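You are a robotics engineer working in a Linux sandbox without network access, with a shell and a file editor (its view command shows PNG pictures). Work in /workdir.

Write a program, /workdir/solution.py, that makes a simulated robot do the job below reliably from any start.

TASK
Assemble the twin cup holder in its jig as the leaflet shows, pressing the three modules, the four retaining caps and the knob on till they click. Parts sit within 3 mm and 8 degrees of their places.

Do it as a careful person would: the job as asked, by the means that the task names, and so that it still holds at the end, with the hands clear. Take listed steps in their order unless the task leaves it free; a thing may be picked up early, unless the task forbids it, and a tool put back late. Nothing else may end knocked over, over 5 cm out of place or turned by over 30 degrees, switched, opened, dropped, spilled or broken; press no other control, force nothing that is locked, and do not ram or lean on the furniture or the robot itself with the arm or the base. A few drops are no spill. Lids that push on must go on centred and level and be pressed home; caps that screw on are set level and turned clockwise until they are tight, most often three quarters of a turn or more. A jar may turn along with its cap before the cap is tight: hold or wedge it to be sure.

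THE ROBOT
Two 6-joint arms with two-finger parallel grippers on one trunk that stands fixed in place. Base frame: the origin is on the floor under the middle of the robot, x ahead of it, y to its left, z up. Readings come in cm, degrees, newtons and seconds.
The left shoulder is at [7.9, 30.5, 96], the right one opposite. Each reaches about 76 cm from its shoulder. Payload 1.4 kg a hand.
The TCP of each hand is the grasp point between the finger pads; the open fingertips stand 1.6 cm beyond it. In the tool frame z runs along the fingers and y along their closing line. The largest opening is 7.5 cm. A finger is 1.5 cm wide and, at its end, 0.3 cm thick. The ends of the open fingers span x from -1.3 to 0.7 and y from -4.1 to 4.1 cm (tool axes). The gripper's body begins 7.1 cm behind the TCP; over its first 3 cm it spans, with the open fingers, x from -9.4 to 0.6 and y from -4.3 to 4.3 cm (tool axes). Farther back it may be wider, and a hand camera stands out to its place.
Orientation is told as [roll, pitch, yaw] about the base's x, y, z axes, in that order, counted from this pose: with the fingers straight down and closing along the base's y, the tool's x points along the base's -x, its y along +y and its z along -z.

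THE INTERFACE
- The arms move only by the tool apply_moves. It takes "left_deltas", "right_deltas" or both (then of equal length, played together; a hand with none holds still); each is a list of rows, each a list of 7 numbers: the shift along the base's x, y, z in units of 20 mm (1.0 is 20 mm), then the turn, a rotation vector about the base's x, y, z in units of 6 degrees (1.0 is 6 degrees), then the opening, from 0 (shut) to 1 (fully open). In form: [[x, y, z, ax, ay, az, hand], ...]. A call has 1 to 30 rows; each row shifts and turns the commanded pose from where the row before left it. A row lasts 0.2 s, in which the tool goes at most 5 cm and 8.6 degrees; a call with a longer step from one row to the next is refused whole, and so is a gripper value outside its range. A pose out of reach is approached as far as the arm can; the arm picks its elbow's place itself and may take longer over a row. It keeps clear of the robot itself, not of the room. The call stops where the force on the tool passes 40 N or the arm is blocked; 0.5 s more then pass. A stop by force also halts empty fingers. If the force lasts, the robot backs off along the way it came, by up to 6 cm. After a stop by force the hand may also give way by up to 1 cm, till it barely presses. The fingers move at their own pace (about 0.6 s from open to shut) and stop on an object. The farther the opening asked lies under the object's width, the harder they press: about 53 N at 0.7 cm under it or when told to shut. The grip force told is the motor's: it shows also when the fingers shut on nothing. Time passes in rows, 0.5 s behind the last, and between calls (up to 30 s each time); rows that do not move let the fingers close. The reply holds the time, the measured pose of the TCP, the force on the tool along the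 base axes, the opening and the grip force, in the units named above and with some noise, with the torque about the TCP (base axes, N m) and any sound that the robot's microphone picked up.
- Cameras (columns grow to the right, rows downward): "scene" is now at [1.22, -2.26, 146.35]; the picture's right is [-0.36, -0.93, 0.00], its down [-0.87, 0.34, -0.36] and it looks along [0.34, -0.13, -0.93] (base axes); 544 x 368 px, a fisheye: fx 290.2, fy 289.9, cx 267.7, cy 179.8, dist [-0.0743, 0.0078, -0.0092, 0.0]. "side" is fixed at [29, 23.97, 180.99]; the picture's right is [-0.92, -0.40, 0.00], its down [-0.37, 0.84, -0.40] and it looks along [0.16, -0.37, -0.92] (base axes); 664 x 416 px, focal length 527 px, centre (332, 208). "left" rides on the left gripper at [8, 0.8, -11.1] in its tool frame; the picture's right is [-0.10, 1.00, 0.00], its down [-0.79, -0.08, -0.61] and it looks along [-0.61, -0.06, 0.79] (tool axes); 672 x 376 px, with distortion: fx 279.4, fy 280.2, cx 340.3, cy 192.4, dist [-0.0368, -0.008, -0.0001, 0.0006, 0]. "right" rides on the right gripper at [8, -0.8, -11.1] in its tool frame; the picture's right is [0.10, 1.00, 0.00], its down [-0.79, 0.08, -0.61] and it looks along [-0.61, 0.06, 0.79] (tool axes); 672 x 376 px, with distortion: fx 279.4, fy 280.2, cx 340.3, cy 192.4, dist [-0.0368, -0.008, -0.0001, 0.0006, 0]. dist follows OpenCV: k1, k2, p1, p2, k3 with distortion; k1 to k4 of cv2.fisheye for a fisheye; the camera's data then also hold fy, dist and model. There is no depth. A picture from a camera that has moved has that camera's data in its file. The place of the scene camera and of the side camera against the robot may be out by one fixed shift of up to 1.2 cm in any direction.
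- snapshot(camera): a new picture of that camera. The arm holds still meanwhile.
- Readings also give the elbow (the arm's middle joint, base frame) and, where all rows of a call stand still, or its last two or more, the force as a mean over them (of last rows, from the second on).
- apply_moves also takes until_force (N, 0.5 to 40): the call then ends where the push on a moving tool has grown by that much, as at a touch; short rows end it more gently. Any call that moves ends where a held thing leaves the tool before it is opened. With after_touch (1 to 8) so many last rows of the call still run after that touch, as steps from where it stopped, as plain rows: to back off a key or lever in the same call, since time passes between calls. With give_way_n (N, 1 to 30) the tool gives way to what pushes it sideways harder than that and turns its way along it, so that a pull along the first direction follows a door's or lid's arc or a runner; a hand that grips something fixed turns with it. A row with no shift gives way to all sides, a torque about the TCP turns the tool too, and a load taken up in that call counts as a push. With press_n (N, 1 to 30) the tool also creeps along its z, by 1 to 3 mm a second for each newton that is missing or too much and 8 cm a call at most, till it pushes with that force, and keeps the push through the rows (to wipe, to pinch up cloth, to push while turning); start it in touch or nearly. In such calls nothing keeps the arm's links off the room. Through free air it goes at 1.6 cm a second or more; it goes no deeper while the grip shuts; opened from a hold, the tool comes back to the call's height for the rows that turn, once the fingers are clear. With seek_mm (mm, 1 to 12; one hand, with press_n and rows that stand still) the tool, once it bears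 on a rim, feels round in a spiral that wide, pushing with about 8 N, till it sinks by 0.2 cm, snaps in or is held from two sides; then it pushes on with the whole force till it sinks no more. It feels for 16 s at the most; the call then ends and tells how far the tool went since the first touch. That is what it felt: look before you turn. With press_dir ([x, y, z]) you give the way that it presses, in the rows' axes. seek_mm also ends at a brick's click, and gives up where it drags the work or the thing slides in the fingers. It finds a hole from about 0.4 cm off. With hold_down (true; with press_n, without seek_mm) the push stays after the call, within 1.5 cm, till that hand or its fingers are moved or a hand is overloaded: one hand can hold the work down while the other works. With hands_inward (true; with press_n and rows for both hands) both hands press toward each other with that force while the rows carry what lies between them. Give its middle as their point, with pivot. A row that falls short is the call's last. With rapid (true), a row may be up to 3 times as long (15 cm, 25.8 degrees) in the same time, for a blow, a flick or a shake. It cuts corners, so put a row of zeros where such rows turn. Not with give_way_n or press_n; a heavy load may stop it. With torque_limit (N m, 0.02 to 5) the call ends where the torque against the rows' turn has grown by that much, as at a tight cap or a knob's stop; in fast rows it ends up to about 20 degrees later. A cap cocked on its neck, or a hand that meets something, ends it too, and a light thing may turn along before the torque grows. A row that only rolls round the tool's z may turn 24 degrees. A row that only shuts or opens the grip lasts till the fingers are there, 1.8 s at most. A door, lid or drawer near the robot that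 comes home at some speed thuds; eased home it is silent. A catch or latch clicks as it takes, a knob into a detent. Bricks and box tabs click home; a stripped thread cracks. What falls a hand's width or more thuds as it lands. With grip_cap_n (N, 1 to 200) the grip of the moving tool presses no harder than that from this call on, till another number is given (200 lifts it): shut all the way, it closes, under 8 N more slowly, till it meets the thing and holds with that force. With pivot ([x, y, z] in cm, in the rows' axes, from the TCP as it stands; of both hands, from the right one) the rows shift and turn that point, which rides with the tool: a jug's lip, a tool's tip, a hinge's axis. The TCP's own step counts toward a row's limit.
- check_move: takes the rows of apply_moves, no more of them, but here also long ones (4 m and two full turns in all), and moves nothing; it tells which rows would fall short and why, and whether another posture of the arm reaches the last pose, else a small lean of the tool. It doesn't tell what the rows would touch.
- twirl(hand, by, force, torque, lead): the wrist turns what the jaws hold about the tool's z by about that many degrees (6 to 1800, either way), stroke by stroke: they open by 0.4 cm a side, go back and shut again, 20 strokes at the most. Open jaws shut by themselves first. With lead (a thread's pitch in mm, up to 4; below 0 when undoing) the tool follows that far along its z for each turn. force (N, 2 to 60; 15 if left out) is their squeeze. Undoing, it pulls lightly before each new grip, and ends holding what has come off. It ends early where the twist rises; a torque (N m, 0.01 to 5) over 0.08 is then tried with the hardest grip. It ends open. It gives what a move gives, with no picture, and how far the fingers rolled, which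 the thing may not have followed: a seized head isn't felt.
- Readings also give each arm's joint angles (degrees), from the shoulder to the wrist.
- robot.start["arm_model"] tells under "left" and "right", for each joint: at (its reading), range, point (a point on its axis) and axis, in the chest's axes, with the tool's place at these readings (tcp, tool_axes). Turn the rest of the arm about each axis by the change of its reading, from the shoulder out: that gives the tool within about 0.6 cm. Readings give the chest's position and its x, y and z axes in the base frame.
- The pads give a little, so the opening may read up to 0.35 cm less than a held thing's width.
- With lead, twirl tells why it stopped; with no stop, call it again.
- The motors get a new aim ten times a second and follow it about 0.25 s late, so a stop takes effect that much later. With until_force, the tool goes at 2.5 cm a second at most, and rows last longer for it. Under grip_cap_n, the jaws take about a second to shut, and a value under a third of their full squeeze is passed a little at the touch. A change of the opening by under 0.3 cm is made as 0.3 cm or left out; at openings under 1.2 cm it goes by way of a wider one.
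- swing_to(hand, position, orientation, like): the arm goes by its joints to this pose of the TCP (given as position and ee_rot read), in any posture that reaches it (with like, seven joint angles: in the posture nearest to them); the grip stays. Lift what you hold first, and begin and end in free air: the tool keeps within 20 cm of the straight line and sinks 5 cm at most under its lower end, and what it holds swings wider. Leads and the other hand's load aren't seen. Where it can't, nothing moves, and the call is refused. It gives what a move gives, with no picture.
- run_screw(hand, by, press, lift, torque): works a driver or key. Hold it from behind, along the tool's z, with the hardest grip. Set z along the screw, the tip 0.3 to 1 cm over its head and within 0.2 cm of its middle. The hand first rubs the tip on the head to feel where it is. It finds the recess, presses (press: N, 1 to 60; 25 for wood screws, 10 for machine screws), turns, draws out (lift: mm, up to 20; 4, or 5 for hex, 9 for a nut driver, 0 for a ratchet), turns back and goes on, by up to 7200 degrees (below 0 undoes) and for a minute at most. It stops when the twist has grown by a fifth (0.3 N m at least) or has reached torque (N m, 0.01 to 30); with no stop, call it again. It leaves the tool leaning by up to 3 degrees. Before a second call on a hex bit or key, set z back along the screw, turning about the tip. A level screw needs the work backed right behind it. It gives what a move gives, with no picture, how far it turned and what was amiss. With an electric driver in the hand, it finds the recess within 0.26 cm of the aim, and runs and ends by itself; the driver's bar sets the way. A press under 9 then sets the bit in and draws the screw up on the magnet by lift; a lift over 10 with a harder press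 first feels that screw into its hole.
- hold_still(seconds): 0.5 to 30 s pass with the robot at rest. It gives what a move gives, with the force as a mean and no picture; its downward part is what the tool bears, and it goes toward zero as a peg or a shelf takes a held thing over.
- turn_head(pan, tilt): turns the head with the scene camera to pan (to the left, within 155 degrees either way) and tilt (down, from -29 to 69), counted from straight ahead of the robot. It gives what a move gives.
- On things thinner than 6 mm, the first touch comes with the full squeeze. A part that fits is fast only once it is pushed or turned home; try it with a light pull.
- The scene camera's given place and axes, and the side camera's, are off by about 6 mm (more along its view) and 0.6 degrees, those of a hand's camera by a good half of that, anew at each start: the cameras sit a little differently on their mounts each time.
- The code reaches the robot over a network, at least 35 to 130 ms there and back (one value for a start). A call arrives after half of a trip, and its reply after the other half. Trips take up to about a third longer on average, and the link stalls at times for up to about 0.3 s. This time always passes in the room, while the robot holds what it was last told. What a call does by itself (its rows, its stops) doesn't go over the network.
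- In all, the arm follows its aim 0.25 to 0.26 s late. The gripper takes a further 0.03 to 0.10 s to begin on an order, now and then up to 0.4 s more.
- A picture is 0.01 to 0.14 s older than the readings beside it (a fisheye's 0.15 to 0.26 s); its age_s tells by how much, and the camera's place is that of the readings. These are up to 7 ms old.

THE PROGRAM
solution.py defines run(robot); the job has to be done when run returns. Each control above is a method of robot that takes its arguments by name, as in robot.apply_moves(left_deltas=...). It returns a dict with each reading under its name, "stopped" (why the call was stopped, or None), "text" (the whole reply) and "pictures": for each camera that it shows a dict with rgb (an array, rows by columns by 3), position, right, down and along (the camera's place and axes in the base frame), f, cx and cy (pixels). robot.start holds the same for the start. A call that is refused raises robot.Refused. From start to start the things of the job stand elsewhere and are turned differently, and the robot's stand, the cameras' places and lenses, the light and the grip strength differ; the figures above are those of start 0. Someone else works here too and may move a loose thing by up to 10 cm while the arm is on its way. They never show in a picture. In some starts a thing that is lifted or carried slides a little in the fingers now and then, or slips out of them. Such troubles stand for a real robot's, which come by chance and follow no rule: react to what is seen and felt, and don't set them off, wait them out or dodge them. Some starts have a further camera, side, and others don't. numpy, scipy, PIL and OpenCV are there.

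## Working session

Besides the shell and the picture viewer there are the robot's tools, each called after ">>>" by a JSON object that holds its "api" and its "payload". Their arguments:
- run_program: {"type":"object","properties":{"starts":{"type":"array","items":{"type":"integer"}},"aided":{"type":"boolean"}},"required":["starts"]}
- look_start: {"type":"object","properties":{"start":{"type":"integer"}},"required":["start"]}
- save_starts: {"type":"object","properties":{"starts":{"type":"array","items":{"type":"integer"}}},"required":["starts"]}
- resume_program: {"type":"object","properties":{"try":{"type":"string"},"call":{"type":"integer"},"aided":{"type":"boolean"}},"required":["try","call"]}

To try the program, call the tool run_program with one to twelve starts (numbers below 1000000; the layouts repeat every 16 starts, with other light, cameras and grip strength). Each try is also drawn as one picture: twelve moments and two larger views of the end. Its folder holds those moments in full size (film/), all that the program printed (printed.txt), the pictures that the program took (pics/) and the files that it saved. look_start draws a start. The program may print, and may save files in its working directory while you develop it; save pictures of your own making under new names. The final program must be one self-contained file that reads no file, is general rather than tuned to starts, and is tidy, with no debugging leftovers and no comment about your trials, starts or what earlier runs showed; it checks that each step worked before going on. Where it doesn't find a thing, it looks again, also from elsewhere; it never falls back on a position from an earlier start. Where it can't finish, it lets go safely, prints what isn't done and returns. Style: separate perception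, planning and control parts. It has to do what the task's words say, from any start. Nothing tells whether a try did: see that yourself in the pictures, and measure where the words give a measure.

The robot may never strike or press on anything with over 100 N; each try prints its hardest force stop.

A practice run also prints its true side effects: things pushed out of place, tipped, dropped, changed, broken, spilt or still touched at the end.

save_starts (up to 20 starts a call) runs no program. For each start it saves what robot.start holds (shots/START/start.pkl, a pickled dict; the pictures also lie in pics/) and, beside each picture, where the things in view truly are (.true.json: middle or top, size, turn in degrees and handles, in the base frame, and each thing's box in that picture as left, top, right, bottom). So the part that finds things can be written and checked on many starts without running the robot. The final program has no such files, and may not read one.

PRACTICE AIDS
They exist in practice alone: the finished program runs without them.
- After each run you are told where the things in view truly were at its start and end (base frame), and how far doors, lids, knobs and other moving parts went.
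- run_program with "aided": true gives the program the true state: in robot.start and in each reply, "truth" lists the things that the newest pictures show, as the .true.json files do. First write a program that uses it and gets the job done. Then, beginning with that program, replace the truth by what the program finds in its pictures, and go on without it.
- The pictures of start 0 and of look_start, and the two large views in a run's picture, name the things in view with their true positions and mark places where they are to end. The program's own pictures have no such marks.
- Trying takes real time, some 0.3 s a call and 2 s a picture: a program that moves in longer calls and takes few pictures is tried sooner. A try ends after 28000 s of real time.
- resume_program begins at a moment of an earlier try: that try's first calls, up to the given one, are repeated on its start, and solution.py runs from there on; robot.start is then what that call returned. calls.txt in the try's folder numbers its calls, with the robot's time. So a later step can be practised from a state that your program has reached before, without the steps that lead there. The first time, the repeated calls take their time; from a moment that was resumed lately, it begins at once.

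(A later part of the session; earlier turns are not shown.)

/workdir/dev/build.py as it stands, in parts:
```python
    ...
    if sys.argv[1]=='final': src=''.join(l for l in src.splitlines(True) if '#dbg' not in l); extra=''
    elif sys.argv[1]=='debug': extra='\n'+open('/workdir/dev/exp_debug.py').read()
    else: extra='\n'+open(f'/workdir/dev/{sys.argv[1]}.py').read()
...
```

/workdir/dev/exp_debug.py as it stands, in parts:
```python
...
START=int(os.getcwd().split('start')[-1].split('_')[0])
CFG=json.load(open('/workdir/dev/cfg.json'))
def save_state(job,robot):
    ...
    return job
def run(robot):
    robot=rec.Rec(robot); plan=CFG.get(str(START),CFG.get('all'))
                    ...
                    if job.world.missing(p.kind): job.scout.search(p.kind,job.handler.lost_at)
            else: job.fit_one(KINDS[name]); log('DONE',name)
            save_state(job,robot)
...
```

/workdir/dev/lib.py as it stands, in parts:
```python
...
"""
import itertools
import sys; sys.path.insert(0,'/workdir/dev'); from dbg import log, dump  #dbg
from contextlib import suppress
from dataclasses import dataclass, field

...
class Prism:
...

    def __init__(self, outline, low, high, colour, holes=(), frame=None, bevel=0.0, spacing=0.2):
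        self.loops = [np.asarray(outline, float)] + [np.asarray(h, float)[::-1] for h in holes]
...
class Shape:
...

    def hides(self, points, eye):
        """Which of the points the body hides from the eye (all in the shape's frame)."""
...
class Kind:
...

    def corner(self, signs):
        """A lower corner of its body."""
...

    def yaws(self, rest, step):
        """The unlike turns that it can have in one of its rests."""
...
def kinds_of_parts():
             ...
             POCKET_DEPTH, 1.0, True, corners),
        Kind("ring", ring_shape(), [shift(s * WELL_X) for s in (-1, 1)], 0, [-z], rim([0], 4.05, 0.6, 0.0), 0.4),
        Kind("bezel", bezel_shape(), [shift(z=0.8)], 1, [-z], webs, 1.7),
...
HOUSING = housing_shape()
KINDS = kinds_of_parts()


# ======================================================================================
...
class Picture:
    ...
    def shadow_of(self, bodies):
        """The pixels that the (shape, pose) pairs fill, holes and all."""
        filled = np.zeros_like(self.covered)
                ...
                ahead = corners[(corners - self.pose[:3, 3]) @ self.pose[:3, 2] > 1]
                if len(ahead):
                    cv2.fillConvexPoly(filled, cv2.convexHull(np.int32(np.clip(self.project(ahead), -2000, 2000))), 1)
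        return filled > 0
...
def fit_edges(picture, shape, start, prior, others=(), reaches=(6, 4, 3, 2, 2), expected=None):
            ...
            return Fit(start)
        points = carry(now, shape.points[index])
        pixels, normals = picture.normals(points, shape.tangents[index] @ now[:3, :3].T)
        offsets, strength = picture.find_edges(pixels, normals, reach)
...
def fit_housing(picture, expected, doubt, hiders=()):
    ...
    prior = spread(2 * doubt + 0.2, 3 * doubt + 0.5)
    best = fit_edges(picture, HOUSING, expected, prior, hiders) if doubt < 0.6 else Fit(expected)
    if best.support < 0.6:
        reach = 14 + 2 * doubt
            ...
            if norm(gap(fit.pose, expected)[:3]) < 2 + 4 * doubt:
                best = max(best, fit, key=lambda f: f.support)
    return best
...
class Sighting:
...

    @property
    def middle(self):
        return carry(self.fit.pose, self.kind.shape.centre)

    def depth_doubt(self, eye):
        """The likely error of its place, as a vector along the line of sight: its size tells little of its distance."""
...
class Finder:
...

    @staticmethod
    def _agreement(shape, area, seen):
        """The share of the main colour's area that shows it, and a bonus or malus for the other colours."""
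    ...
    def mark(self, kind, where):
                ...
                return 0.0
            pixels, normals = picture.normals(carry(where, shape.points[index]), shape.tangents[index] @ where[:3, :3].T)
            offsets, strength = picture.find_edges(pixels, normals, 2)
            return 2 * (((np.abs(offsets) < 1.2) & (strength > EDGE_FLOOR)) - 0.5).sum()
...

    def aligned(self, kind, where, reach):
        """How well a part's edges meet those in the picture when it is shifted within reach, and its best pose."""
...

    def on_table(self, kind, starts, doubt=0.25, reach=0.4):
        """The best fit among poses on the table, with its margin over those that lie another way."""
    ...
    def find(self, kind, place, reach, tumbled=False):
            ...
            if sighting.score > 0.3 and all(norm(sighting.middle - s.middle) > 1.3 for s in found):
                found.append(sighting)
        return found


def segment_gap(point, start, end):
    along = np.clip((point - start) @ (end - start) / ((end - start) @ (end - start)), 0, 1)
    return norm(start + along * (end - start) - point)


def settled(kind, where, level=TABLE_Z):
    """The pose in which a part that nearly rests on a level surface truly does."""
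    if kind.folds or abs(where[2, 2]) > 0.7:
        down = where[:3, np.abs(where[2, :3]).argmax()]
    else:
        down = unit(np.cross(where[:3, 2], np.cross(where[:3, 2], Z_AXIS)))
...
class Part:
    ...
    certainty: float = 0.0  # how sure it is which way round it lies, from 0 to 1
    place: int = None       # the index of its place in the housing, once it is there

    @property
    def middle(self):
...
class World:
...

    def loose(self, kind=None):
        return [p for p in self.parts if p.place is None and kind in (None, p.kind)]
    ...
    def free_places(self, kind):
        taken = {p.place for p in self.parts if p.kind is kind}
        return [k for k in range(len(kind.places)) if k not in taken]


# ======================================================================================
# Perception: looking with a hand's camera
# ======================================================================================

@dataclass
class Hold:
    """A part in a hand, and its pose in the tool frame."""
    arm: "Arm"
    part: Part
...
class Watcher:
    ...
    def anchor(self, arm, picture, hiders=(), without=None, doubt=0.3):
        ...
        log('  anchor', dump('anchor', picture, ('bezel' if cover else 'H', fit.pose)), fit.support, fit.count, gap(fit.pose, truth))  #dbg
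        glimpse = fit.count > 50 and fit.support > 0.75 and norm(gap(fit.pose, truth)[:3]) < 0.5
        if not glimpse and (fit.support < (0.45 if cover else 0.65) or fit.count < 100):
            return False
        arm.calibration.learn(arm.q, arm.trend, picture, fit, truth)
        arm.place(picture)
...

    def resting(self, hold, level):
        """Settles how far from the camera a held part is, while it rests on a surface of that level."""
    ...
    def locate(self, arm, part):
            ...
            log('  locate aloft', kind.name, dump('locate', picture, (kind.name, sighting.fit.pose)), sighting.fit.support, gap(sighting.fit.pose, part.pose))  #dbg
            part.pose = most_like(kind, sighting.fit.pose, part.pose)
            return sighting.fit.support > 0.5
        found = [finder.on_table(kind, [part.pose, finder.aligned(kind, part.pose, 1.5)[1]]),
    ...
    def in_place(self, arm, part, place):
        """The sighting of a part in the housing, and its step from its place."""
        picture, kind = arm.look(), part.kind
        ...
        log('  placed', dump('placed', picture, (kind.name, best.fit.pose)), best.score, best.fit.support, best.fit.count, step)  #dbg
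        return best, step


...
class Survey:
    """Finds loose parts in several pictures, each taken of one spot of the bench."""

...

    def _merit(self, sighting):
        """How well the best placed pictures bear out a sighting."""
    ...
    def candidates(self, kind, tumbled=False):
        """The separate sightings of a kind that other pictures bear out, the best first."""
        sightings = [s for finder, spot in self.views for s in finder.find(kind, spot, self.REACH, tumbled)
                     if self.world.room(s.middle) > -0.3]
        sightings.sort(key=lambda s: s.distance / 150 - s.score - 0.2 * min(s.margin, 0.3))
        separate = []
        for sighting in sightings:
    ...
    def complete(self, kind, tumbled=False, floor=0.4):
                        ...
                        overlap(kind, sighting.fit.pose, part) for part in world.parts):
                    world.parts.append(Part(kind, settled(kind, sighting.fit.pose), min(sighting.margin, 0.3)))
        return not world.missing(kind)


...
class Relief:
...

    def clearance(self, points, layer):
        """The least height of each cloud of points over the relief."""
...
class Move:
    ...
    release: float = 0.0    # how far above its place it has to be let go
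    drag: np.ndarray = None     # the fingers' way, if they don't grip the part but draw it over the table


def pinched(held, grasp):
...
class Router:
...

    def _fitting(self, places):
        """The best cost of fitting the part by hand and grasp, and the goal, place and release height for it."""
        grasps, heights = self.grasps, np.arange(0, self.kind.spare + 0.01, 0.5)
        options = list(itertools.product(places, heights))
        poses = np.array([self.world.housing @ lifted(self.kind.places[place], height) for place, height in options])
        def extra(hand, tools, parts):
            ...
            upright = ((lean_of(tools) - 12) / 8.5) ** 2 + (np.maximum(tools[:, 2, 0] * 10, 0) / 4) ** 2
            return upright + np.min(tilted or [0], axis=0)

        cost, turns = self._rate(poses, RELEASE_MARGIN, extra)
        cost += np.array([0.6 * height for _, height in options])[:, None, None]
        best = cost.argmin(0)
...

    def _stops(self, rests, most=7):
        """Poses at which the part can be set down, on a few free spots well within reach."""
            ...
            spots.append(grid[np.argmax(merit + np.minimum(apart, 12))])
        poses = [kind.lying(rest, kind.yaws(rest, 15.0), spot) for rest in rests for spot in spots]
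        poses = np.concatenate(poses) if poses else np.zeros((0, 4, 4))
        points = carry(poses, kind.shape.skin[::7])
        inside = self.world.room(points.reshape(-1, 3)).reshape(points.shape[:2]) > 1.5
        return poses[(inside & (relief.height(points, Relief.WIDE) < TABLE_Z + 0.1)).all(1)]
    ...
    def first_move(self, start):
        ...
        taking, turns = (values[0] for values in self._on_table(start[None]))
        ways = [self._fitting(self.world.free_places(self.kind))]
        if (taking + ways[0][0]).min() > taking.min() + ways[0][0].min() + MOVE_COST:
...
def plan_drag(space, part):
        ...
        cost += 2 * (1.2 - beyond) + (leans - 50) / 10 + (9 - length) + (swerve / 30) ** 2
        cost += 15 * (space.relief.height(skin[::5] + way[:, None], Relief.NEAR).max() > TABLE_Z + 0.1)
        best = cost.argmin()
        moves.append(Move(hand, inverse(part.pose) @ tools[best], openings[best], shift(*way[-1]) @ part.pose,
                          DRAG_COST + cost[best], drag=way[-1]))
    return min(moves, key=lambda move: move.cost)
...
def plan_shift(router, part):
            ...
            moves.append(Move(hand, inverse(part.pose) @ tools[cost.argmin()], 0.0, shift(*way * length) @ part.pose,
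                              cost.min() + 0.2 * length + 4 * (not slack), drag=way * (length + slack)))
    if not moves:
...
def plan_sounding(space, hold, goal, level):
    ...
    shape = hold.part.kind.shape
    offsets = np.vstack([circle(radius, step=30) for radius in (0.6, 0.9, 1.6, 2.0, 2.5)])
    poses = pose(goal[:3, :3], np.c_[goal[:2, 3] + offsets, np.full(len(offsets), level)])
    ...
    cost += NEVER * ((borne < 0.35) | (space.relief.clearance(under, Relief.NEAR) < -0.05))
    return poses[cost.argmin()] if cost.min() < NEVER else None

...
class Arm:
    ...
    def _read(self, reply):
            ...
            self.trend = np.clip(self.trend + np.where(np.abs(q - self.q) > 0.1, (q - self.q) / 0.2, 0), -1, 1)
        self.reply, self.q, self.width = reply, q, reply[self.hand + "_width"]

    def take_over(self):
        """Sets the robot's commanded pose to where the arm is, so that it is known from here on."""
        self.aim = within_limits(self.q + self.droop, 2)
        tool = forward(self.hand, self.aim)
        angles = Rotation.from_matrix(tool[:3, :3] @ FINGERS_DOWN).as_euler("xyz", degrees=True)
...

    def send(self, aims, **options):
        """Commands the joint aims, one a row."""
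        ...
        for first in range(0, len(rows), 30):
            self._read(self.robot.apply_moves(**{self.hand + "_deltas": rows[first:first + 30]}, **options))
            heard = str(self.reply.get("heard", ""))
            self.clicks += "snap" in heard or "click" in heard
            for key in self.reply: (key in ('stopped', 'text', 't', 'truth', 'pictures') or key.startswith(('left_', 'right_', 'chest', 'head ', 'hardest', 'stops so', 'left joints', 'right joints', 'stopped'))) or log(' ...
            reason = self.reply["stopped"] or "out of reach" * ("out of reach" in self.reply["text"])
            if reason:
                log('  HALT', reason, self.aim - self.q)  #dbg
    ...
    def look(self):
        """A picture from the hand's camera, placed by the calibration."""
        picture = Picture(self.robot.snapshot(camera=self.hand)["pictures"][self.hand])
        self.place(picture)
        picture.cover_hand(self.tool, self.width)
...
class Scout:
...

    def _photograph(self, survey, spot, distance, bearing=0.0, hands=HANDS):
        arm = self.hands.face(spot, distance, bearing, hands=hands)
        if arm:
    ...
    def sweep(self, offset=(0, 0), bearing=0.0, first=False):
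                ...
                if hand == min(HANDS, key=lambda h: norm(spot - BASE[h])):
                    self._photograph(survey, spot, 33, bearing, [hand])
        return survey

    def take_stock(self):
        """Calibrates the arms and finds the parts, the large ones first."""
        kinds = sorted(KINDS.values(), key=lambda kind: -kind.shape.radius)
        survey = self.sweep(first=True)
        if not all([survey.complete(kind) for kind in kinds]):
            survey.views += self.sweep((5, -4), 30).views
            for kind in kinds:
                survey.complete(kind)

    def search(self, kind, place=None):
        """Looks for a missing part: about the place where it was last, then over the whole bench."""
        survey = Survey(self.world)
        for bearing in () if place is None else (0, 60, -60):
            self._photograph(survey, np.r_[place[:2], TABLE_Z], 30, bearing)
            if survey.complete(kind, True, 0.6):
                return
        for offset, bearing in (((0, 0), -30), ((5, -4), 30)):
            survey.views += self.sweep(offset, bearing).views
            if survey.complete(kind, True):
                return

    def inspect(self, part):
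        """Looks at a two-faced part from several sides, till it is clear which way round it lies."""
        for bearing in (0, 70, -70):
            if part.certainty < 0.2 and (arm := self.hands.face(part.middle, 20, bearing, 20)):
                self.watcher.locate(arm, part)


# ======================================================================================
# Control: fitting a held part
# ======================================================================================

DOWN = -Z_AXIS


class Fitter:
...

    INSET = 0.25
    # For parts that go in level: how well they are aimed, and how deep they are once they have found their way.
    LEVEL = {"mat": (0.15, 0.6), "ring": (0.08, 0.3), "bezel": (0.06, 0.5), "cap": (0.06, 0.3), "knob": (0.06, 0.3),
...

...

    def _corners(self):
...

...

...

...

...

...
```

```bash
cd /workdir/dev; python - <<'E'
from ed import *
# ---------- imports
sub('10',"import itertools\nfrom contextlib import suppress\n","import itertools\nfrom contextlib import suppress\nfrom copy import copy\n")
# ---------- parts
between('30','    def corner(self, signs):','    def yaws(','''    def _toward(self, signs):
        return np.r_[signs, 0] / (1 if self.folds else np.sqrt(2))

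    def corner(self, signs):
        """A lower corner of its body or, if it is round, the point of its lower rim that lies that way."""
        body = self.shape.prisms[0]
        return self._toward(signs) * (body.vertices().max(0) - body.bevel / 2)

    def tilted(self, signs, share=1.0):
        """The turn about a lower corner that leaves that corner lowest, in its own frame."""
        corner, swing = self.corner(signs), np.cross(Z_AXIS, self._toward(signs)) * CORNER_TILT
        return shift(*corner) @ pose(turn(swing * share)) @ shift(*-corner)

''')
sub('30','''Kind("ring", ring_shape(), [shift(s * WELL_X) for s in (-1, 1)], 0, [-z], rim([0], 4.05, 0.6, 0.0), 0.4),''',
'''# The four tabs round a ring's place lie on the axes of its frame, like the walls of a pocket.
        Kind("ring", ring_shape(), [pose(rot(2, 45), (s * WELL_X, 0, 0)) for s in (-1, 1)], 0, [-z],
             rim([0], 4.05, 0.6, 0.0), 0.4, corners=corners),''')
# ---------- edges
sub('40','''        """The pixels that the (shape, pose) pairs fill, holes and all."""''','''        """The pixels that the (shape, pose) pairs fill, holes and all, as far as they stand on or over the table."""''')
sub('40','''                if len(ahead):
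''','''                if len(ahead) and corners[:, 2].max() > TABLE_Z + 0.1:
''')
# ---------- search
sub('45','''hiders) if doubt < 0.6 else Fit(expected)
    if best.support < 0.6:''','''hiders) if doubt < 1 else Fit(expected)
    if best.support < 0.6 + 0.2 * (doubt > 0.6):''')
sub('45','''best = max(best, fit, key=lambda f: f.support)''','''best = max(best, fit, key=lambda f: f.support - 0.1 * min(norm(gap(f.pose, expected)[:3]), 1))''')
# ---------- finding
between('47','    def aligned(self','    def on_table(self, kind, starts','''    def _edge_match(self, pixels, normals, edges):
        """How well a field of edges bears out an outline, at each of a stack of places in the picture."""
        columns, rows = np.clip(pixels + 0.5, 0, self.picture.size - 1).astype(int).T
        angles = 2 * np.arctan2(normals[:, 1], normals[:, 0])
        return (np.cos(angles) @ edges[0][rows, columns] + np.sin(angles) @ edges[1][rows, columns]) / len(normals)

    def aligned(self, kind, where, reach):
        """How well a part's edges meet those in the picture when it is shifted within reach, and its best pose."""
        picture, shape = self.picture, kind.shape
        index, middle = shape.seen_edges(carry(inverse(where), self.eye)), carry(where, shape.centre)
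        pixels, normals = picture.normals(*shape.edges_at(where, index))
        offsets = np.stack(np.meshgrid(*[np.arange(-reach, reach + 0.01, 0.1)] * 2, [0.0]), -1).reshape(-1, 3)
        moved = pixels + (picture.project(middle + offsets) - picture.project(middle))[:, None]
        scores = self._edge_match(moved, normals, self.edges)
        return scores.max(), shift(*offsets[scores.argmax()]) @ where

    def scattered(self, shape, where, frame, doubt, prior):
        """The best fit among many poses that stray from one by about doubt (shifts and turns, in a frame)."""
        picture, hiders, random = self.picture, self._in_the_way(shape, where), np.random.default_rng(0)
        index = edges_in_view(picture, shape, where, hiders)
        if len(index) < 8:
            return Fit(where)
        points, tangents = shape.edges_at(where, index[::len(index) // 160 + 1])
        normals, edges = picture.normals(points, tangents)[1], [cv2.GaussianBlur(e, (0, 0), 1.5) for e in self.edges]

        def moves(strays):
            return frame @ pose(turn(strays[:, 3:] * doubt[3:]), strays[:, :3] * doubt[:3]) @ inverse(frame)

        def ranked(strays):
            return strays[np.argsort(-self._edge_match(picture.project(carry(moves(strays), points)), normals, edges))]

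        crowd, chosen = random.normal(size=(4000, 6)), []
        crowd[::4, 3:5] *= (3, 2)
        for shrink in (0.3, 0.15, 0.07):
            best = ranked(crowd)[:100]
            crowd = np.vstack([best, np.repeat(best, 20, 0) + random.normal(0, shrink, (2000, 6))])
        for stray in ranked(crowd):
            if len(chosen) < 6 and all(norm(stray - other) > 0.6 for other in chosen):
                chosen.append(stray)
        return max((fit_edges(picture, shape, move @ where, prior, hiders, (3, 2, 2, 2))
                    for move in moves(np.array(chosen))), key=lambda fit: fit.support)

    def nearby(self, kind, where):
        """The best sighting of a part that lies about so, on no known surface."""
        shape, prior = kind.shape, spread((0.6, 0.6, 0.2), 5)
        doubt = np.r_[0.6, 0.6, 0.2, np.full(3, 10 / np.sqrt(shape.radius))]
        starts = where, self.scattered(shape, where, shift(*carry(where, shape.centre)), doubt, prior).pose
        return max((self.judge(kind, start, prior, 0.2) for start in starts), key=lambda s: s.score)

''')
sub('47','''pixels, normals = picture.normals(carry(where, shape.points[index]), shape.tangents[index] @ where[:3, :3].T)
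            offsets''','''pixels, normals = picture.normals(*shape.edges_at(where, index))
            offsets''')
sub('47','''                found.append(sighting)
        return found

''','''                found.append(sighting)
        return found

    def find_aloft(self, kind, places, shelves):
        """Sightings of a kind about some places, or on level shelves, each given by its middle and its reach."""
        starts = [lifted(place, height) for place in places for height in np.linspace(0, kind.entry, 3)]
        for middle, reach in shelves:
            height, lowered = middle[2] - TABLE_Z, copy(self)
            lowered.picture, lowered.hiders = copy(self.picture), [(s, lifted(w, -height)) for s, w in self.hiders]
            lowered.picture.pose = lifted(self.picture.pose, -height)
            starts += [lifted(s.fit.pose, height) for s in lowered.find(kind, middle, reach, tumbled=True)]
        return [s for s in (self.nearby(kind, start) for start in starts) if s.score > 0.3]

''')
sub('20','''    def hides(self, points, eye):''','''    def edges_at(self, where, index):
        """Some of its edge points and their tangents, with the body at a pose."""
        return carry(where, self.points[index]), self.tangents[index] @ where[:3, :3].T

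    def hides(self, points, eye):''')
sub('40','''        points = carry(now, shape.points[index])
        pixels, normals = picture.normals(points, shape.tangents[index] @ now[:3, :3].T)''','''        points, tangents = shape.edges_at(now, index)
        pixels, normals = picture.normals(points, tangents)''')
# ---------- world
sub('55','''    place: int = None       # the index of its place in the housing, once it is there
''','''    place: int = None       # the index of its place in the housing, once it is there
    setbacks: int = 0
''')
sub('55','''    def loose(self, kind=None):''','''    def shelves(self):
        """The middle and the reach of each level face of the housing on which a dropped part may lie."""
        wells = [(carry(self.housing, (x, 0, height - WELL_DEPTH)), WELL_RADIUS)
                 for x in (-WELL_X, WELL_X) for height in (0, KINDS["mat"].height)]
        return wells + [(np.r_[self.housing[:2, 3], self.top_level() + height], 12.0) for height in (0, 0.8)]

    def loose(self, kind=None):''')
sub('55','''        return [k for k in range(len(kind.places)) if k not in taken]
''','''        return [k for k in range(len(kind.places)) if k not in taken]

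    def place_under(self, part):
        """The index of the free place in which a loose part sits, home or not, else None."""
        for place in self.free_places(part.kind):
            goal = self.housing @ part.kind.places[place]
            step = part.pose[:3, 3] - goal[:3, 3]
            if norm(step[:2]) < 0.4 and step[2] < part.kind.entry - 0.2 and turn_between(part.kind, part.pose, goal) < 15:
                return place
        return None
''')
# ---------- watch
between('57',"        glimpse = fit.count","        arm.calibration.learn(arm.q, arm.trend, picture, fit, truth)",'''        foreseen = norm(gap(fit.pose, truth)[:3]) < 0.5
        glimpse = foreseen and fit.count > 50 and fit.support > 0.75
        if not glimpse and (fit.count < 100 or fit.support < (0.45 if cover else 0.5 if foreseen else 0.65)):
            return False
''')
between('57',"    @staticmethod\n    def in_hand","    def resting(",'''    def in_hand(self, hold, picture, loose=1.0):
        """Refines a hold, and tells whether the picture shows the part in it."""
        tool, kind = hold.arm.tool, hold.part.kind
        finder, pinch = Finder(picture, [(HOUSING, self.world.housing)]), carry(tool, PAD)
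        ray, about_pinch = unit(pinch - picture.pose[:3, 3]), lever(pinch - hold.now[:3, 3])

        def prior(shifts, turns, depth):
            """One view tells little of the depth, so that is held close to what it was."""
            along_ray = np.r_[ray, 0, 0, 0] / depth
            return about_pinch.T @ (spread(shifts, turns, tool[:3, :3]) + np.outer(along_ray, along_ray)) @ about_pinch

        turns = np.array((2, 3, 2) if kind.flat else (0.15, 0.15, 0.15))
        best = finder.judge(kind, hold.now, prior(np.array([0.15, 0.03, 0.15]) * loose, turns * loose, 0.02), 0.35).fit
        if best.support < (0.6 if kind.name == "bezel" else 0.7) and (kind.flat or loose > 1):
            closing, up = tool[:3, 1], hold.now[:3, 2]
            if kind.flat:
                frame = pose(np.array([unit(np.cross(closing, up)), closing, up]).T, pinch)
                doubt = np.array([0.5, 0.05, 0.12, 4, 4, 1.3]) * min(loose, 1)
                slipped = finder.scattered(kind.shape, hold.now, frame, doubt, prior((0.4, 0.05, 0.4), (4, 5, 4), 0.3))
            else:
                slack = prior((0.3, 0.03, 0.3), 1.5 * turns, 0.02)
                slipped = max((finder.judge(kind, shift(*slide * np.cross(ray, closing)) @ hold.now, slack, 0.35).fit
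                               for slide in (-0.9, -0.45, 0.45, 0.9)), key=lambda f: f.support * min(f.count, best.count + 20))
            log('  slipped', best.support, slipped.support)  #dbg
            best = slipped if slipped.support > max(best.support + (0.08 if kind.flat else 0.15), 0.5) else best
        found = inverse(tool) @ most_like(kind, best.pose, hold.now)
        log('  held', dump('held', picture, (kind.name, best.pose)), best.support, best.count, gap(found, hold.pose))  #dbg
        shown = best.support > (0.45 if kind.flat else 0.35)
        if shown:
            hold.pose = found
        return shown

    def over_housing(self, hold, loose=0.5, doubt=0.3):
        """Looks at the housing and the held part together, and tells of each whether it shows."""
        picture = hold.arm.look()
        anchored = self.anchor(hold.arm, picture, [(hold.part.kind.shape, hold.now)], hold.part, doubt)
        return anchored, self.in_hand(hold, picture, loose)

''')
sub('57','''            part.pose = most_like(kind, sighting.fit.pose, part.pose)
            return sighting.fit.support > 0.5''','''            part.pose = most_like(kind, sighting.fit.pose, part.pose)
            return sighting.sound''')
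sub('47','''    def depth_doubt(self, eye):''','''    @property
    def sound(self):
        return self.fit.support > 0.55 and self.score > 0.25

    def depth_doubt(self, eye):''')
sub('57','''"""The sighting of a part in the housing, and its step from its place."""''','''"""The step from its place of a part that shows there, else None."""''')
sub('57','''        return best, step
''','''        return step if best.sound and norm(step[:2]) < 0.4 else None
''')
# ---------- survey
sub('58','''    """Finds loose parts in several pictures, each taken of one spot of the bench."""''','''    """Finds loose parts on the table in several pictures, each taken of one spot of the bench."""''')
sub('58','''    def _merit(self, sighting):''','''    def _sightings(self, kind, tumbled):
        return [s for finder, spot in self.views for s in finder.find(kind, spot, self.REACH, tumbled)
                if self.world.room(s.middle) > -0.3]

    @staticmethod
    def _at_rest(sighting):
        return settled(sighting.kind, sighting.fit.pose)

    def _merit(self, sighting):''')
between('58','        sightings = [s for finder, spot in self.views for s in finder.find(kind, spot, self.REACH, tumbled)\n                     if','        separate = []','''        sightings = sorted(self._sightings(kind, tumbled),
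                           key=lambda s: s.distance / 150 - s.score - 0.2 * min(s.margin, 0.3))
''')
sub('58','''Part(kind, settled(kind, sighting.fit.pose), min(sighting.margin, 0.3)))
        return not world.missing(kind)
''','''Part(kind, self._at_rest(sighting), min(sighting.margin, 0.3)))
        return not world.missing(kind)


class HousingSurvey(Survey):
    """Finds loose parts that have come to lie on or in the housing."""

    def _sightings(self, kind, tumbled):
        world = self.world
        places = [world.housing @ kind.places[place] for place in world.free_places(kind)]
        return [s for finder, _ in self.views for s in finder.find_aloft(kind, places, world.shelves())]

    @staticmethod
    def _at_rest(sighting):
        return sighting.fit.pose
''')
# ---------- clearance
sub('60','''    def clearance(self, points, layer):''','''    def open_ground(self, points):
        """How far points lie from all that stands on the table; the holes in parts don't count as open."""
        _, labels, stats, _ = cv2.connectedComponentsWithStats(np.uint8(self.layers[self.TIGHT] < TABLE_Z + 0.1))
        free = (labels > 0) & (stats[labels, cv2.CC_STAT_AREA] * self.CELL ** 2 > 60)
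        return cv2.distanceTransform(np.uint8(free), cv2.DIST_L2, 3)[self._cells(points)] * self.CELL

    def clearance(self, points, layer):''')
# ---------- grasps
sub('62','''    drag: np.ndarray = None     # the fingers' way, if they don't grip the part but draw it over the table
''','''    drag: np.ndarray = None     # the fingers' way, if they don't grip the part but draw it over the table
    hooked: bool = False        # whether they draw it by a hole rather than by friction
''')
sub('62','''    def _fitting(self, places):
        """The best cost of fitting the part by hand and grasp, and the goal, place and release height for it."""
        grasps, heights = self.grasps, np.arange(0, self.kind.spare + 0.01, 0.5)
        options = list(itertools.product(places, heights))''','''    def _fitting(self, start):
        """The best cost of fitting the part by hand and grasp, and a function that gives that move."""
        grasps, heights = self.grasps, np.arange(0, self.kind.spare + 0.01, 0.5)
        options = list(itertools.product(self.world.free_places(self.kind), heights))''')
sub('62','''            return upright + np.min(tilted or [0], axis=0)
''','''            bend = self.space.posture_cost(hand, tools)[1][:, 2] - ELBOW_STRAIGHT
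            return upright + np.min(tilted or [0], axis=0) + (np.maximum(45 - bend, 0) / 6) ** 2
''')
sub('62','''        cost += np.array([0.6 * height for _, height in options])[:, None, None]''','''        cost += (0.6 * np.array(options)[:, 1] + 0.1 * norm(poses[:, :2, 3] - start[:2, 3], axis=1))[:, None, None]''')
sub('62','self._fitting(self.world.free_places(self.kind))]','self._fitting(start)]')
between('62','    def _stops(self','        poses = [kind.lying(rest','''    def _stops(self, rests):
        """Poses at which the part can be set down, on a few free spots that suit the one hand, the other or both."""
        kind, relief = self.kind, self.space.relief
        grid = np.stack(np.meshgrid(np.arange(28, 66, 1.0), np.arange(-55, 40, 1.0), [0.0]), -1).reshape(-1, 3)
        width = np.ptp(kind.shape.vertices[:, 1]) / 2 if kind.shape.radius > 3 else kind.shape.radius
        spare = np.minimum(relief.open_ground(grid), self.world.room(grid) - 0.5) - width
        grid, spare, spots = grid[spare > 1.1], spare[spare > 1.1], []
        left, right = (np.abs(norm(grid[:, :2] - BASE[hand][:2], axis=1) - 40) for hand in HANDS)
        merit = 1.5 * np.minimum(spare, 3.5) - np.abs(grid[:, 1] - self.world.housing[1, 3]) / 15
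        for strain in (np.maximum(left, right), left, right) * 3 if len(grid) else ():
            apart = np.min([norm(grid - spot, axis=1) for spot in spots], axis=0) if spots else 0
            spots.append(grid[np.argmax(merit - strain / 2 + np.minimum(apart, 8))])
''')
sub('62','''.reshape(points.shape[:2]) > 1.5''','''.reshape(points.shape[:2]) > 1.2''')
# ---------- drags
sub('63','''        cost += 15 * (space.relief.height(skin[::5] + way[:, None], Relief.NEAR).max() > TABLE_Z + 0.1)
''','''        cost += 15 * (space.relief.height(skin[::5] + way[:, None], Relief.NEAR).max() > TABLE_Z + 0.1)
        body = carry(lifted(tools, TABLE_Z - edge[2]), BODY_CLOUD) + way[:, None, None]     # if the fingers slip off
        cost += 8 * (space.relief.height(body, Relief.WIDE) > np.maximum(body[..., 2], TABLE_Z)).any((0, 2))
''')
sub('63','''4 * (not slack), drag=way * (length + slack)))''','''4 * (not slack), drag=way * (length + slack),
                              hooked=bool(slack)))''')
# ---------- views
sub('66','(0.6, 0.9, 1.6, 2.0, 2.5)','(0.6, 0.9, 1.6, 2.0, 2.5, 3.2, 4.0)')
sub('66','''    return poses[cost.argmin()] if cost''','''    cost += 3 * (space.relief.clearance(under, Relief.WIDE) < -0.05)
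    return poses[cost.argmin()] if cost''')
# ---------- arm
sub('70','''        self.reply, self.q, self.width = reply, q, reply[self.hand + "_width"]
''','''        self.reply, self.q, self.width = reply, q, reply[self.hand + "_width"]
        self._listen(reply)

    def _listen(self, reply):
        self.clicks += any(sound in str(reply.get("heard", "")) for sound in ("snap", "click"))
''')
sub('70','''            self._read(self.robot.apply_moves(**{self.hand + "_deltas": rows[first:first + 30]}, **options))
            heard = str(self.reply.get("heard", ""))
            self.clicks += "snap" in heard or "click" in heard
''','''            try:
                self._read(self.robot.apply_moves(**{self.hand + "_deltas": rows[first:first + 30]}))
                reason = self.reply["stopped"] or "out of reach" * ("out of reach" in self.reply["text"])
            except self.robot.Refused as refusal:
                reason = str(refusal)
''')
sub('70','''            reason = self.reply["stopped"] or "out of reach" * ("out of reach" in self.reply["text"])
            if reason:''','''            if reason:''')
sub('70','def send(self, aims, **options):','def send(self, aims):')
sub('70','''        picture = Picture(self.robot.snapshot(camera=self.hand)["pictures"][self.hand])
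''','''        reply = self.robot.snapshot(camera=self.hand)
        self._listen(reply)
        picture = Picture(reply["pictures"][self.hand])
''')
# ---------- scout
between('72','    def take_stock(self):','    def inspect(','''    def take_stock(self):
        """Calibrates the arms and finds the parts."""
        survey = self.sweep(first=True)
        if not all([survey.complete(kind) for kind in LARGEST_FIRST]):
            survey.views += self.sweep((5, -4), 30).views
            for kind in LARGEST_FIRST:
                survey.complete(kind)

    def _search_housing(self, kind, place):
        """Looks for a missing part on and in the housing, above all near a place."""
        survey, middle = HousingSurvey(self.world), self.world.housing[:3, 3]
        spot = middle + np.clip((place - middle) * (1, 1, 0), -5, 5)
        for bearing, lean in ((0, 0), (60, -10), (-60, -10)):
            self._photograph(survey, spot, 24, bearing, lean)
        return survey.complete(kind, True, 0.5)

    def search(self, kind, place=None):
        """Looks for a missing part: about the place where it was last, on the housing, then over the whole bench."""
        survey, middle = Survey(self.world), self.world.housing[:3, 3]
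        over = place is not None and (np.abs(carry(inverse(self.world.housing), place)[:2]) < (13, 7)).all()
        if over and self._search_housing(kind, place):
            return
        for bearing in () if place is None else (0, 60, -60):
            self._photograph(survey, np.r_[place[:2], TABLE_Z], 30, bearing)
            for other in LARGEST_FIRST:
                survey.complete(other, True, 0.6)
            if not self.world.missing(kind):
                return
        for offset, bearing, floor in (((0, 0), -30, 0.55), ((5, -4), 30, 0.4)):
            survey.views += self.sweep(offset, bearing).views
            if survey.complete(kind, True, floor) or self._search_housing(kind, middle):
                return

''')
sub('72','''    def _photograph(self, survey, spot, distance, bearing=0.0, hands=HANDS):
        arm = self.hands.face(spot, distance, bearing, hands=hands)''','''    def _photograph(self, survey, spot, distance, bearing=0.0, lean=0.0, hands=HANDS):
        arm = self.hands.face(spot, distance, bearing, lean, hands)''')
sub('72','self._photograph(survey, spot, 33, bearing, [hand])','self._photograph(survey, spot, 33, bearing, hands=[hand])')
sub('30','''KINDS = kinds_of_parts()
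''','''KINDS = kinds_of_parts()
LARGEST_FIRST = sorted(KINDS.values(), key=lambda kind: -kind.shape.radius)
''')
# ---------- fitter
between('80','    INSET = 0.25','    def __init__','''    INSET = 0.25
    # For parts that go in level: how well they are aimed, and how deep they are once they have found their way.
    LEVEL = {"mat": (0.15, 0.6), "ring": (0.08, 0.3), "bezel": (0.06, 0.5), "cap": (0.06, 0.3), "knob": (0.06, 0.3),
             "dimmer": (0.06, 0.35), "lamp": (0.06, 0.35), "charger": (0.06, 0.35)}
    # The attempts in which a part goes in corner first.
    TILTED = {"grip finger": range(6), "ring": (0, 1, 3, 4), "dimmer": (2, 5), "lamp": (2, 5), "charger": (2, 5)}

''')
between('80','    def _corners(self):','    def _level(','''    def _corners(self):
        """The corners that may go first, those best that the arm reaches with ease, by the fingers and in view."""
        def drawback(signs):
            tool = self.mouth @ self.kind.tilted(signs) @ inverse(self.hold.pose)
            favoured = tool[:3, 0] @ self.mouth[:3, :2] + carry(inverse(self.hold.pose), PAD)[:2] * self.kind.flat
            return self.space.posture_cost(self.arm.hand, tool)[0] - favoured @ signs
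        ranked = sorted(self.kind.corners, key=drawback)
        return [np.array(signs) for signs in ranked[:2] if drawback(signs) < drawback(ranked[0]) + 8]

    def _corner_first(self, signs):
        """Dips one corner of the tilted part into the pocket, slides it against the walls and rights it."""
        arm, way, corner = self.arm, np.r_[signs, 0.0], self.kind.corner(signs)
        dip, weight = (0.4, 0.3) if self.kind.flat else (0.15, 1.0)

        def at(height, share, inset=0.0):
            return self.mouth @ shift(*(height * Z_AXIS - inset * way)) @ self.kind.tilted(signs, share)

        self._hover(at(0.05 - dip, 1, self.INSET), corner, 0.4 + dip, 0.12)
        log(' hover', signs, self.offset(corner) * (*signs, 1))  #dbg
        self._touch(corner, dip)
        inside = -self.offset(corner)[:2] * signs
        log(' touch', self.offset(corner) * (*signs, 1))  #dbg
        if inside.min() < 0.03 or inside.max() > 0.55:
            return
        point, push = carry(self.hold.pose, corner), self.mouth[:3, :3] @ unit(way)
        for force in (2.3, 3.3, 4.3):
            step = arm.wrist_step(point, self.mouth[:3, :2] @ (signs * (inside + 0.03)) + 0.1 * weight * DOWN)
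            step[[1, 5]] = max(step[1], 0.05), 0
            forces = np.outer((1.5, 1.5, 2, 2.5), weight * DOWN) + np.outer((0.5, 0.9, 1, 1), force * push)
            arm.push([arm.q + step] * 4, forces, point, 0)
            inside = -self.offset(corner)[:2] * signs
            log(' bias', force, self.offset(corner) * (*signs, 1))  #dbg
            if inside.max() < 0:
                break
        if inside.min() < -0.7:
            return
        heights = self.offset(corner)[2] - weight * np.array([0.03, 0.08, 0.15, 0.25, 0.4])
        poses = np.array([at(height, share) for height, share in zip(heights, (0.8, 0.6, 0.4, 0.2, 0))])
        arm.push(arm.readings_for(poses @ inverse(self.hold.pose)),
                 3 * weight * DOWN + np.outer((1, 1, 0.9, 0.6, 0.2), min(force, 3) * push), point, 0)
        log(' right', self.offset())  #dbg
        self._sink(1 + 2 * weight)
        log(' sunk', self.offset())  #dbg

''')
between('80','        if self.offset()[2] > -deep:\n            return False','','''        if 0.2 + self.release - self.kind.entry < self.offset()[2] < -deep:
            self._sink(2.0)
            log(' sunk', self.offset())  #dbg

    def _seen_inside(self):
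        """Whether the picture shows the part within its place."""
        self.arm.relax()
        self.watcher.over_housing(self.hold)
        offset = self.offset()
        log(' seen', offset)  #dbg
        return norm(offset[:2]) < (0.7 if offset[2] < -1.2 else 0.35) and offset[2] < -min(0.3, 0.5 * self.kind.entry)

    def insert(self):
        """Tries till the part has gone in, and brings it down to where it may be let go."""
        self._close_in()
        aside = np.zeros(2)
        for attempt in range(6):
            self.watcher.over_housing(self.hold)
            if not self.kind.flat and attempt % 3 == 0:
                self._sound()
                self.watcher.over_housing(self.hold)
            if attempt in self.TILTED.get(self.kind.name, ()):
                corners = self._corners()
                self._corner_first(corners[attempt % len(corners)])
            else:
                self._level(aside)
            seen = self._seen_inside()
            log('ATTEMPT', self.kind.name, attempt, 'tilt' if attempt in self.TILTED.get(self.kind.name, ()) else 'level', seen)  #dbg
            if seen:
                if self.offset()[2] > 0.7 + self.release - self.kind.entry:
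                    self._sink(2.0)
                    log(' resunk', self.offset())  #dbg
                return
            aside = -0.1 * unit(self.offset()[:2])
            self.arm.slide(self.above(), 0.2)
        raise Setback(f"a {self.kind.name} won't go into its place")
''')
# ---------- handler
between('85','    def _drag(self','    def _pick(','''    def _drag(self, arm, part, move):
        """Draws a part along stretch by stretch, harder where it sticks, and not on if the fingers slip off it."""
        start, way, length = part.pose @ move.grasp, unit(move.drag), norm(move.drag)
        tip = TIP - np.sign(start[2, 1]) * Y_AXIS * move.width / 2
        weight, pull = (0.2 if move.hooked else 2.5), 1.0
        self._descend(arm, lifted(start, 0.3), tip)
        arm.lower(tip, 0.8, 1.0 if move.hooked else 2.0)
        start = lifted(start, (carry(arm.tool, tip) - carry(start, tip))[2])
        log(' on', move.hooked, gap(arm.tool @ shift(*tip), part.pose @ move.grasp @ shift(*tip)))  #dbg
        for _ in range(10):
            before = carry(arm.tool, tip) - carry(start, tip)
            if before @ way > length - 0.4 or before[2] < -0.9:
                break
            stretch = min(length - before @ way, 2.0)
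            tools = straight(arm.tool, shift(*way * (before @ way + stretch)) @ lifted(start, -0.06 * weight), 0.6)
            arm.push(arm.readings_for(tools), [weight * DOWN + pull * way] * len(tools), tip)
            log(' dragged', pull, gap(arm.tool @ shift(*tip), start @ shift(*tip)), move.drag)  #dbg
            if (carry(arm.tool, tip) - carry(start, tip) - before) @ way < stretch / 2:
                pull = min(pull + 1.5, 7.0)
        arm.relax()
        arm.rise(HOVER)
        lane = np.vstack([carry(part.pose, part.kind.shape.skin[::3]) + way * far for far in np.arange(0, length, 0.7)])
        for other in self.world.loose():
            if other is not part and other.kind.shape.distance(carry(inverse(other.pose), lane)).min() < 0:
                self._lose(other, other.middle)
        self._lose(part, part.middle + 0.6 * move.drag)
        self.world.failures.append(self.trying)

''')
sub('85','''        arm = hold.arm
        arm.relax()
        hold.part.pose = hold.now
        arm.set_grip(hold.width + 0.1 + RELEASE_MARGIN)
        arm.rise(HOVER)''','''        hold.part.pose = hold.now
        hold.arm.set_grip(hold.width + 0.1 + RELEASE_MARGIN)
        hold.arm.rise(HOVER)''')
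sub('85','    def _release(self, hold):','    @staticmethod\n    def _release(hold):')
between('85','    def _fit(self, hold, move):','','''    def _check(self, arm, part, place):
        """The step from its place of a part that was let go there. If need be it looks again from elsewhere."""
        step = self.watcher.in_place(arm, part, place) if arm else None
        for bearing in (0, 60, -60):
            if step is None and (arm := self.hands.face(part.middle, 18, bearing, -5)):
                step = self.watcher.in_place(arm, part, place)
        if step is None:
            raise self._lose(part, part.middle)
        return step

    def _seat(self, arm, part, place, clicks):
        """Sees that a part that sits in its place is home, and presses it there if not. Else it stays loose."""
        kind = part.kind
        goal = most_like(kind, self.world.housing @ kind.places[place], part.pose)
        proud, askew = (0.17, 2.5) if kind.name == "ring" else (0.2 if kind.clicks else 0.3, 6.0)
        for pokes in range(4):
            if kind.clicks and self.hands.clicks > clicks:
                break
            step = self._check(arm, part, place)
            part.pose = nudge(goal, step)
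            if step[2] < proud and norm(step[3:]) < askew and pokes >= 2 * kind.clicks:
                break
            if pokes == 3 or kind.name in ("ring", "bezel"):
                raise Setback(f"a {kind.name} won't go home")
            arm = self._poke(part, goal, CLICK_FORCES if kind.clicks else (6,))
        part.pose, part.place = goal, place

    def _carry(self, arm, part, move):
        kind, clicks = part.kind, self.hands.clicks
        if move.place is not None:      # of the part's like turns, take the one that ends as its place is turned
            spin = inverse(move.goal) @ self.world.housing @ kind.places[move.place]
            part.pose, move.goal, move.grasp = part.pose @ spin, move.goal @ spin, inverse(spin) @ move.grasp
        hold, origin = self._pick(arm, part, move), part.pose
        try:
            arm.rise(4.0)
            if not self.watcher.in_hand(hold, arm.look(), 1.5) and kind.flat:
                raise Setback(f"a {kind.name} does not sit in the fingers as it should")
            if move.place is None:
                self._set_down(hold, move.goal)
                return
            self.trying = arm.hand, move.goal @ move.grasp
            Fitter(hold, move, self.hands, self.watcher).insert()
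            if kind.stud and self.hands.clicks == clicks:
                arm.press(hold.pose[:3, 3], CLICK_FORCES[:4])
            self._release(hold)
        except Setback:
            self._put_back(hold, origin)
            raise
        self._seat(arm, part, move.place, clicks)

    def advance(self, part):
        """Makes the next move on a part's way into the housing. What fails is tried another way next time."""
        self.trying, place = None, self.world.place_under(part)
        try:
            if place is not None and not part.setbacks:
                self._seat(None, part, place, self.hands.clicks)
            else:
                arm, move = self._approach(part)
                (self._carry if move.drag is None else self._drag)(arm, part, move)
        except Setback:
            part.setbacks += 1
            self.world.failures += filter(None, [self.trying])
            raise
''')
# ---------- job
sub('90','''        """The loose part of a kind that lies nearest to the housing. One that has gone astray is searched for first."""''','''        """The loose part of a kind that lies best. One that has gone astray is searched for first."""''')
sub('90','''        return min(world.loose(kind), key=lambda part: norm(part.middle - world.housing[:3, 3]))''','''        return min(world.loose(kind),
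                   key=lambda part: (not part.aloft, part.setbacks // 2, norm(part.middle - world.housing[:3, 3])))''')
E
python build.py debug; python -m pyflakes lib.py 2>/dev/null | head; time python plan_test.py 1 5 6 9 11
```

```text
1 9s mat L10>10[9] R10>10^1.0 |grip DL60>60[49] L50>50 R15>15^1.0 |grip L35>35[12]^1.0 |grip L50>50[13] R20>20^1.0 |dimm R20>20[18] L50>35 R20>20^1.0 |lamp DR0>0[45] R10>10 R50>35 R15>15^1.0 |ring L45>45[9] R10>10 |beze R19>19[15]
5 9s mat R0>0[8] R15>15^1.0 |mat DL72>72[49] L50>50 R10>10^1.0 |grip L20>20[9] R10>10^1.0 |grip L55>55[15] R10>10^1.0 |grip L10>10[12] R25>25^1.0 |dimm R5>5[16] L50>35 R15>15^1.0 |lamp R15>15[17] L50>35 R15>15^1.0 |char R10>10[15] L50>35 R10>10^0.5 |ring L45>45[9] R15>15 |ring R45>45[9] R15>15 |beze R32>32[23] R15>15
6 7s mat L15>15[10] R10>10^1.0 |grip L55>55[13] R10>10^1.0 |grip L0>0[10] R10>10^1.0 |grip DL75>75[37] L50>50 R20>20^1.0 |grip L20>20[14] R25>25^1.0 |dimm R5>5[17] L50>35 R15>15^1.0 |ring L40>40[8] R15>15 |ring R40>40[9] R15>15 |beze R6>6[13]
9 9s mat L0>0[11] R10>10^1.0 |grip L5>5[10] R10>10^1.0 |grip L55>55[15] R20>20^1.0 |grip DL50>50[30] L45>45 R25>25^1.0 |lamp R15>15[16] L50>35 R10>10^1.0 |char R25>25[15] R50>35 R10>10^0.5 |ring R45>45[9] R15>15 |beze R13>13[14] |cap R50>50[10] R15>15
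11 9s mat L15>15[8] R15>15^1.0 |grip L55>55[15] R20>20 |grip L25>25[14] R25>25^1.0 |dimm R0>0[17] L50>35 R20>20^1.0 |lamp R0>0[16] L50>35 R15>15^1.0 |char R0>0[15] R50>35 R10>10^0.5 |ring L50>50[9] R15>15 |ring R40>40[9] R15>15 |beze DR38>38[23] R45>45 R15>15
real	0m44.438s
user	0m43.053s
sys	0m1.559s
```

```bash
cd /workdir/dev; python - <<'E'
from ed import *
sub('55','''    setbacks: int = 0
''','''    setbacks: int = 0
    stuck: bool = False     # whether it sits in its place but has to come out again
''')
sub('85','''            if pokes == 3 or kind.name in ("ring", "bezel"):
''','''            if pokes == 3 or kind.name in ("ring", "bezel"):
                part.stuck = True
''')
sub('85','place is not None and not part.setbacks:','place is not None and not part.stuck:')
sub('85','''        hold, origin = self._pick(arm, part, move), part.pose
''','''        hold, origin, part.stuck = self._pick(arm, part, move), part.pose, False
''')
s=open('exp_debug.py').read()
s=s.replace("            else: job.fit_one(KINDS[name])","""            elif name.startswith('drop:'):
                Fitter.insert=dropping
                try: job.fit_one(KINDS[name[5:]]); log('DONE',name[5:])
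                except Impasse as e: log('IMPASSE',e)
            else: job.fit_one(KINDS[name])""")
s=s.replace("def run(robot):","""INSERT=Fitter.insert; RNG=np.random.default_rng(START)
def dropping(self):
    Fitter.insert=INSERT; self._close_in()
    self.arm.slide(shift(*RNG.uniform(-2,2,2))@self.above(2.5))
    self.arm.set_grip(self.hold.width+1.5); self.arm.send([self.arm.aim]*3); self.arm.set_grip(0); log('DROPPED',self.kind.name)
    raise Halted('dropped')
def run(robot):""")
open('exp_debug.py','w').write(s)
import json
json.dump({"17":["ring","ring","drop:bezel"],"18":["ring","ring","bezel","drop:knob"],"27":["bezel","drop:cap"],"22":["far","ring","ring"],"21":["mat","mat","ring"],
"19":["drop:mat","drop:grip finger","drop:grip finger"],"20":["drop:lamp","drop:ring"],"25":["bezel","drop:cap","drop:cap"],"23":["drop:charger","drop:grip finger"]},open('cfg.json','w'))
E
python build.py debug; python - <<'E'
from vf import *
D=pickle.load(open('hd.pkl','rb'))
class A: pass
for d in D[:14]:
    kind=KINDS[d['kind']]; w=World(d['fixed'][0][1]); a=A(); a.tool=d['tool']
    h=Hold(a,Part(kind,np.eye(4)),d['init'],1.0); t=time.time()
    ok=Watcher(w).in_hand(h,d['pic'],1.5); print(d['name'],d['kind'],d['sup'],ok,round(time.time()-t,1))
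F=fits('020_start17'); W,C=state('020_start17/'+sorted(__import__('os').listdir('/workdir/runs/020_start17'))[-3])
kw,p=F[5]
for k in KINDS.values():
    w=World(W.housing); s=HousingSurvey(w); s.add(p,None); t=time.time(); print(k.name,[(round(c.score,2)) for c in s.candidates(k,True)],round(time.time()-t,1))
E
```

```text
020/17#22 mat 0.8 True 0.0
020/17#36 mat 0.85 True 0.0
020/17#40 mat 0.71 True 0.0
020/17#42 mat 0.83 True 0.0
020/17#304 bezel 0.7 True 0.0
020/17#321 bezel 0.58 True 0.4
020/18#22 mat 0.77 True 0.0
020/18#33 mat 0.91 True 0.0
020/18#35 mat 0.72 True 0.0
020/18#37 mat 0.83 True 0.0
020/18#281 bezel 0.2 True 0.3
020/18#285 bezel 0.68 True 0.1
020/19#21 mat 0.71 True 0.0
020/19#31 mat 0.9 True 0.0
mat [] 2.6
grip finger [] 5.4
dimmer [] 0.9
lamp [] 0.9
charger [np.float64(0.49), np.float64(0.43), np.float64(0.37)] 4.7
ring [np.float64(0.53), np.float64(0.46), np.float64(0.44), np.float64(0.35)] 5.4
bezel [] 6.5
cap [np.float64(0.66), np.float64(0.62), np.float64(0.6), np.float64(0.58), np.float64(0.57), np.float64(0.57), np.float64(0.56), np.float64(0.55), np.float64(0.54), np.float64(0.53), np.float64(0.51), np.float64(0.5), np.float64(0.5), np.float64(0.5), np.float64(0.48), np.float64(0.42), np.float64(0.39), np.float64(0.37), np.float64(0.36), np.float64(0.35), np.float64(0.34), np.float64(0.33), np.float64(0.32), np.float64(0.29)] 28.1
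knob [np.float64(0.53), np.float64(0.51), np.float64(0.5), np.float64(0.45), np.float64(0.42), np.float64(0.39), np.float64(0.36), np.float64(0.35), np.float64(0.31)] 15.2
```

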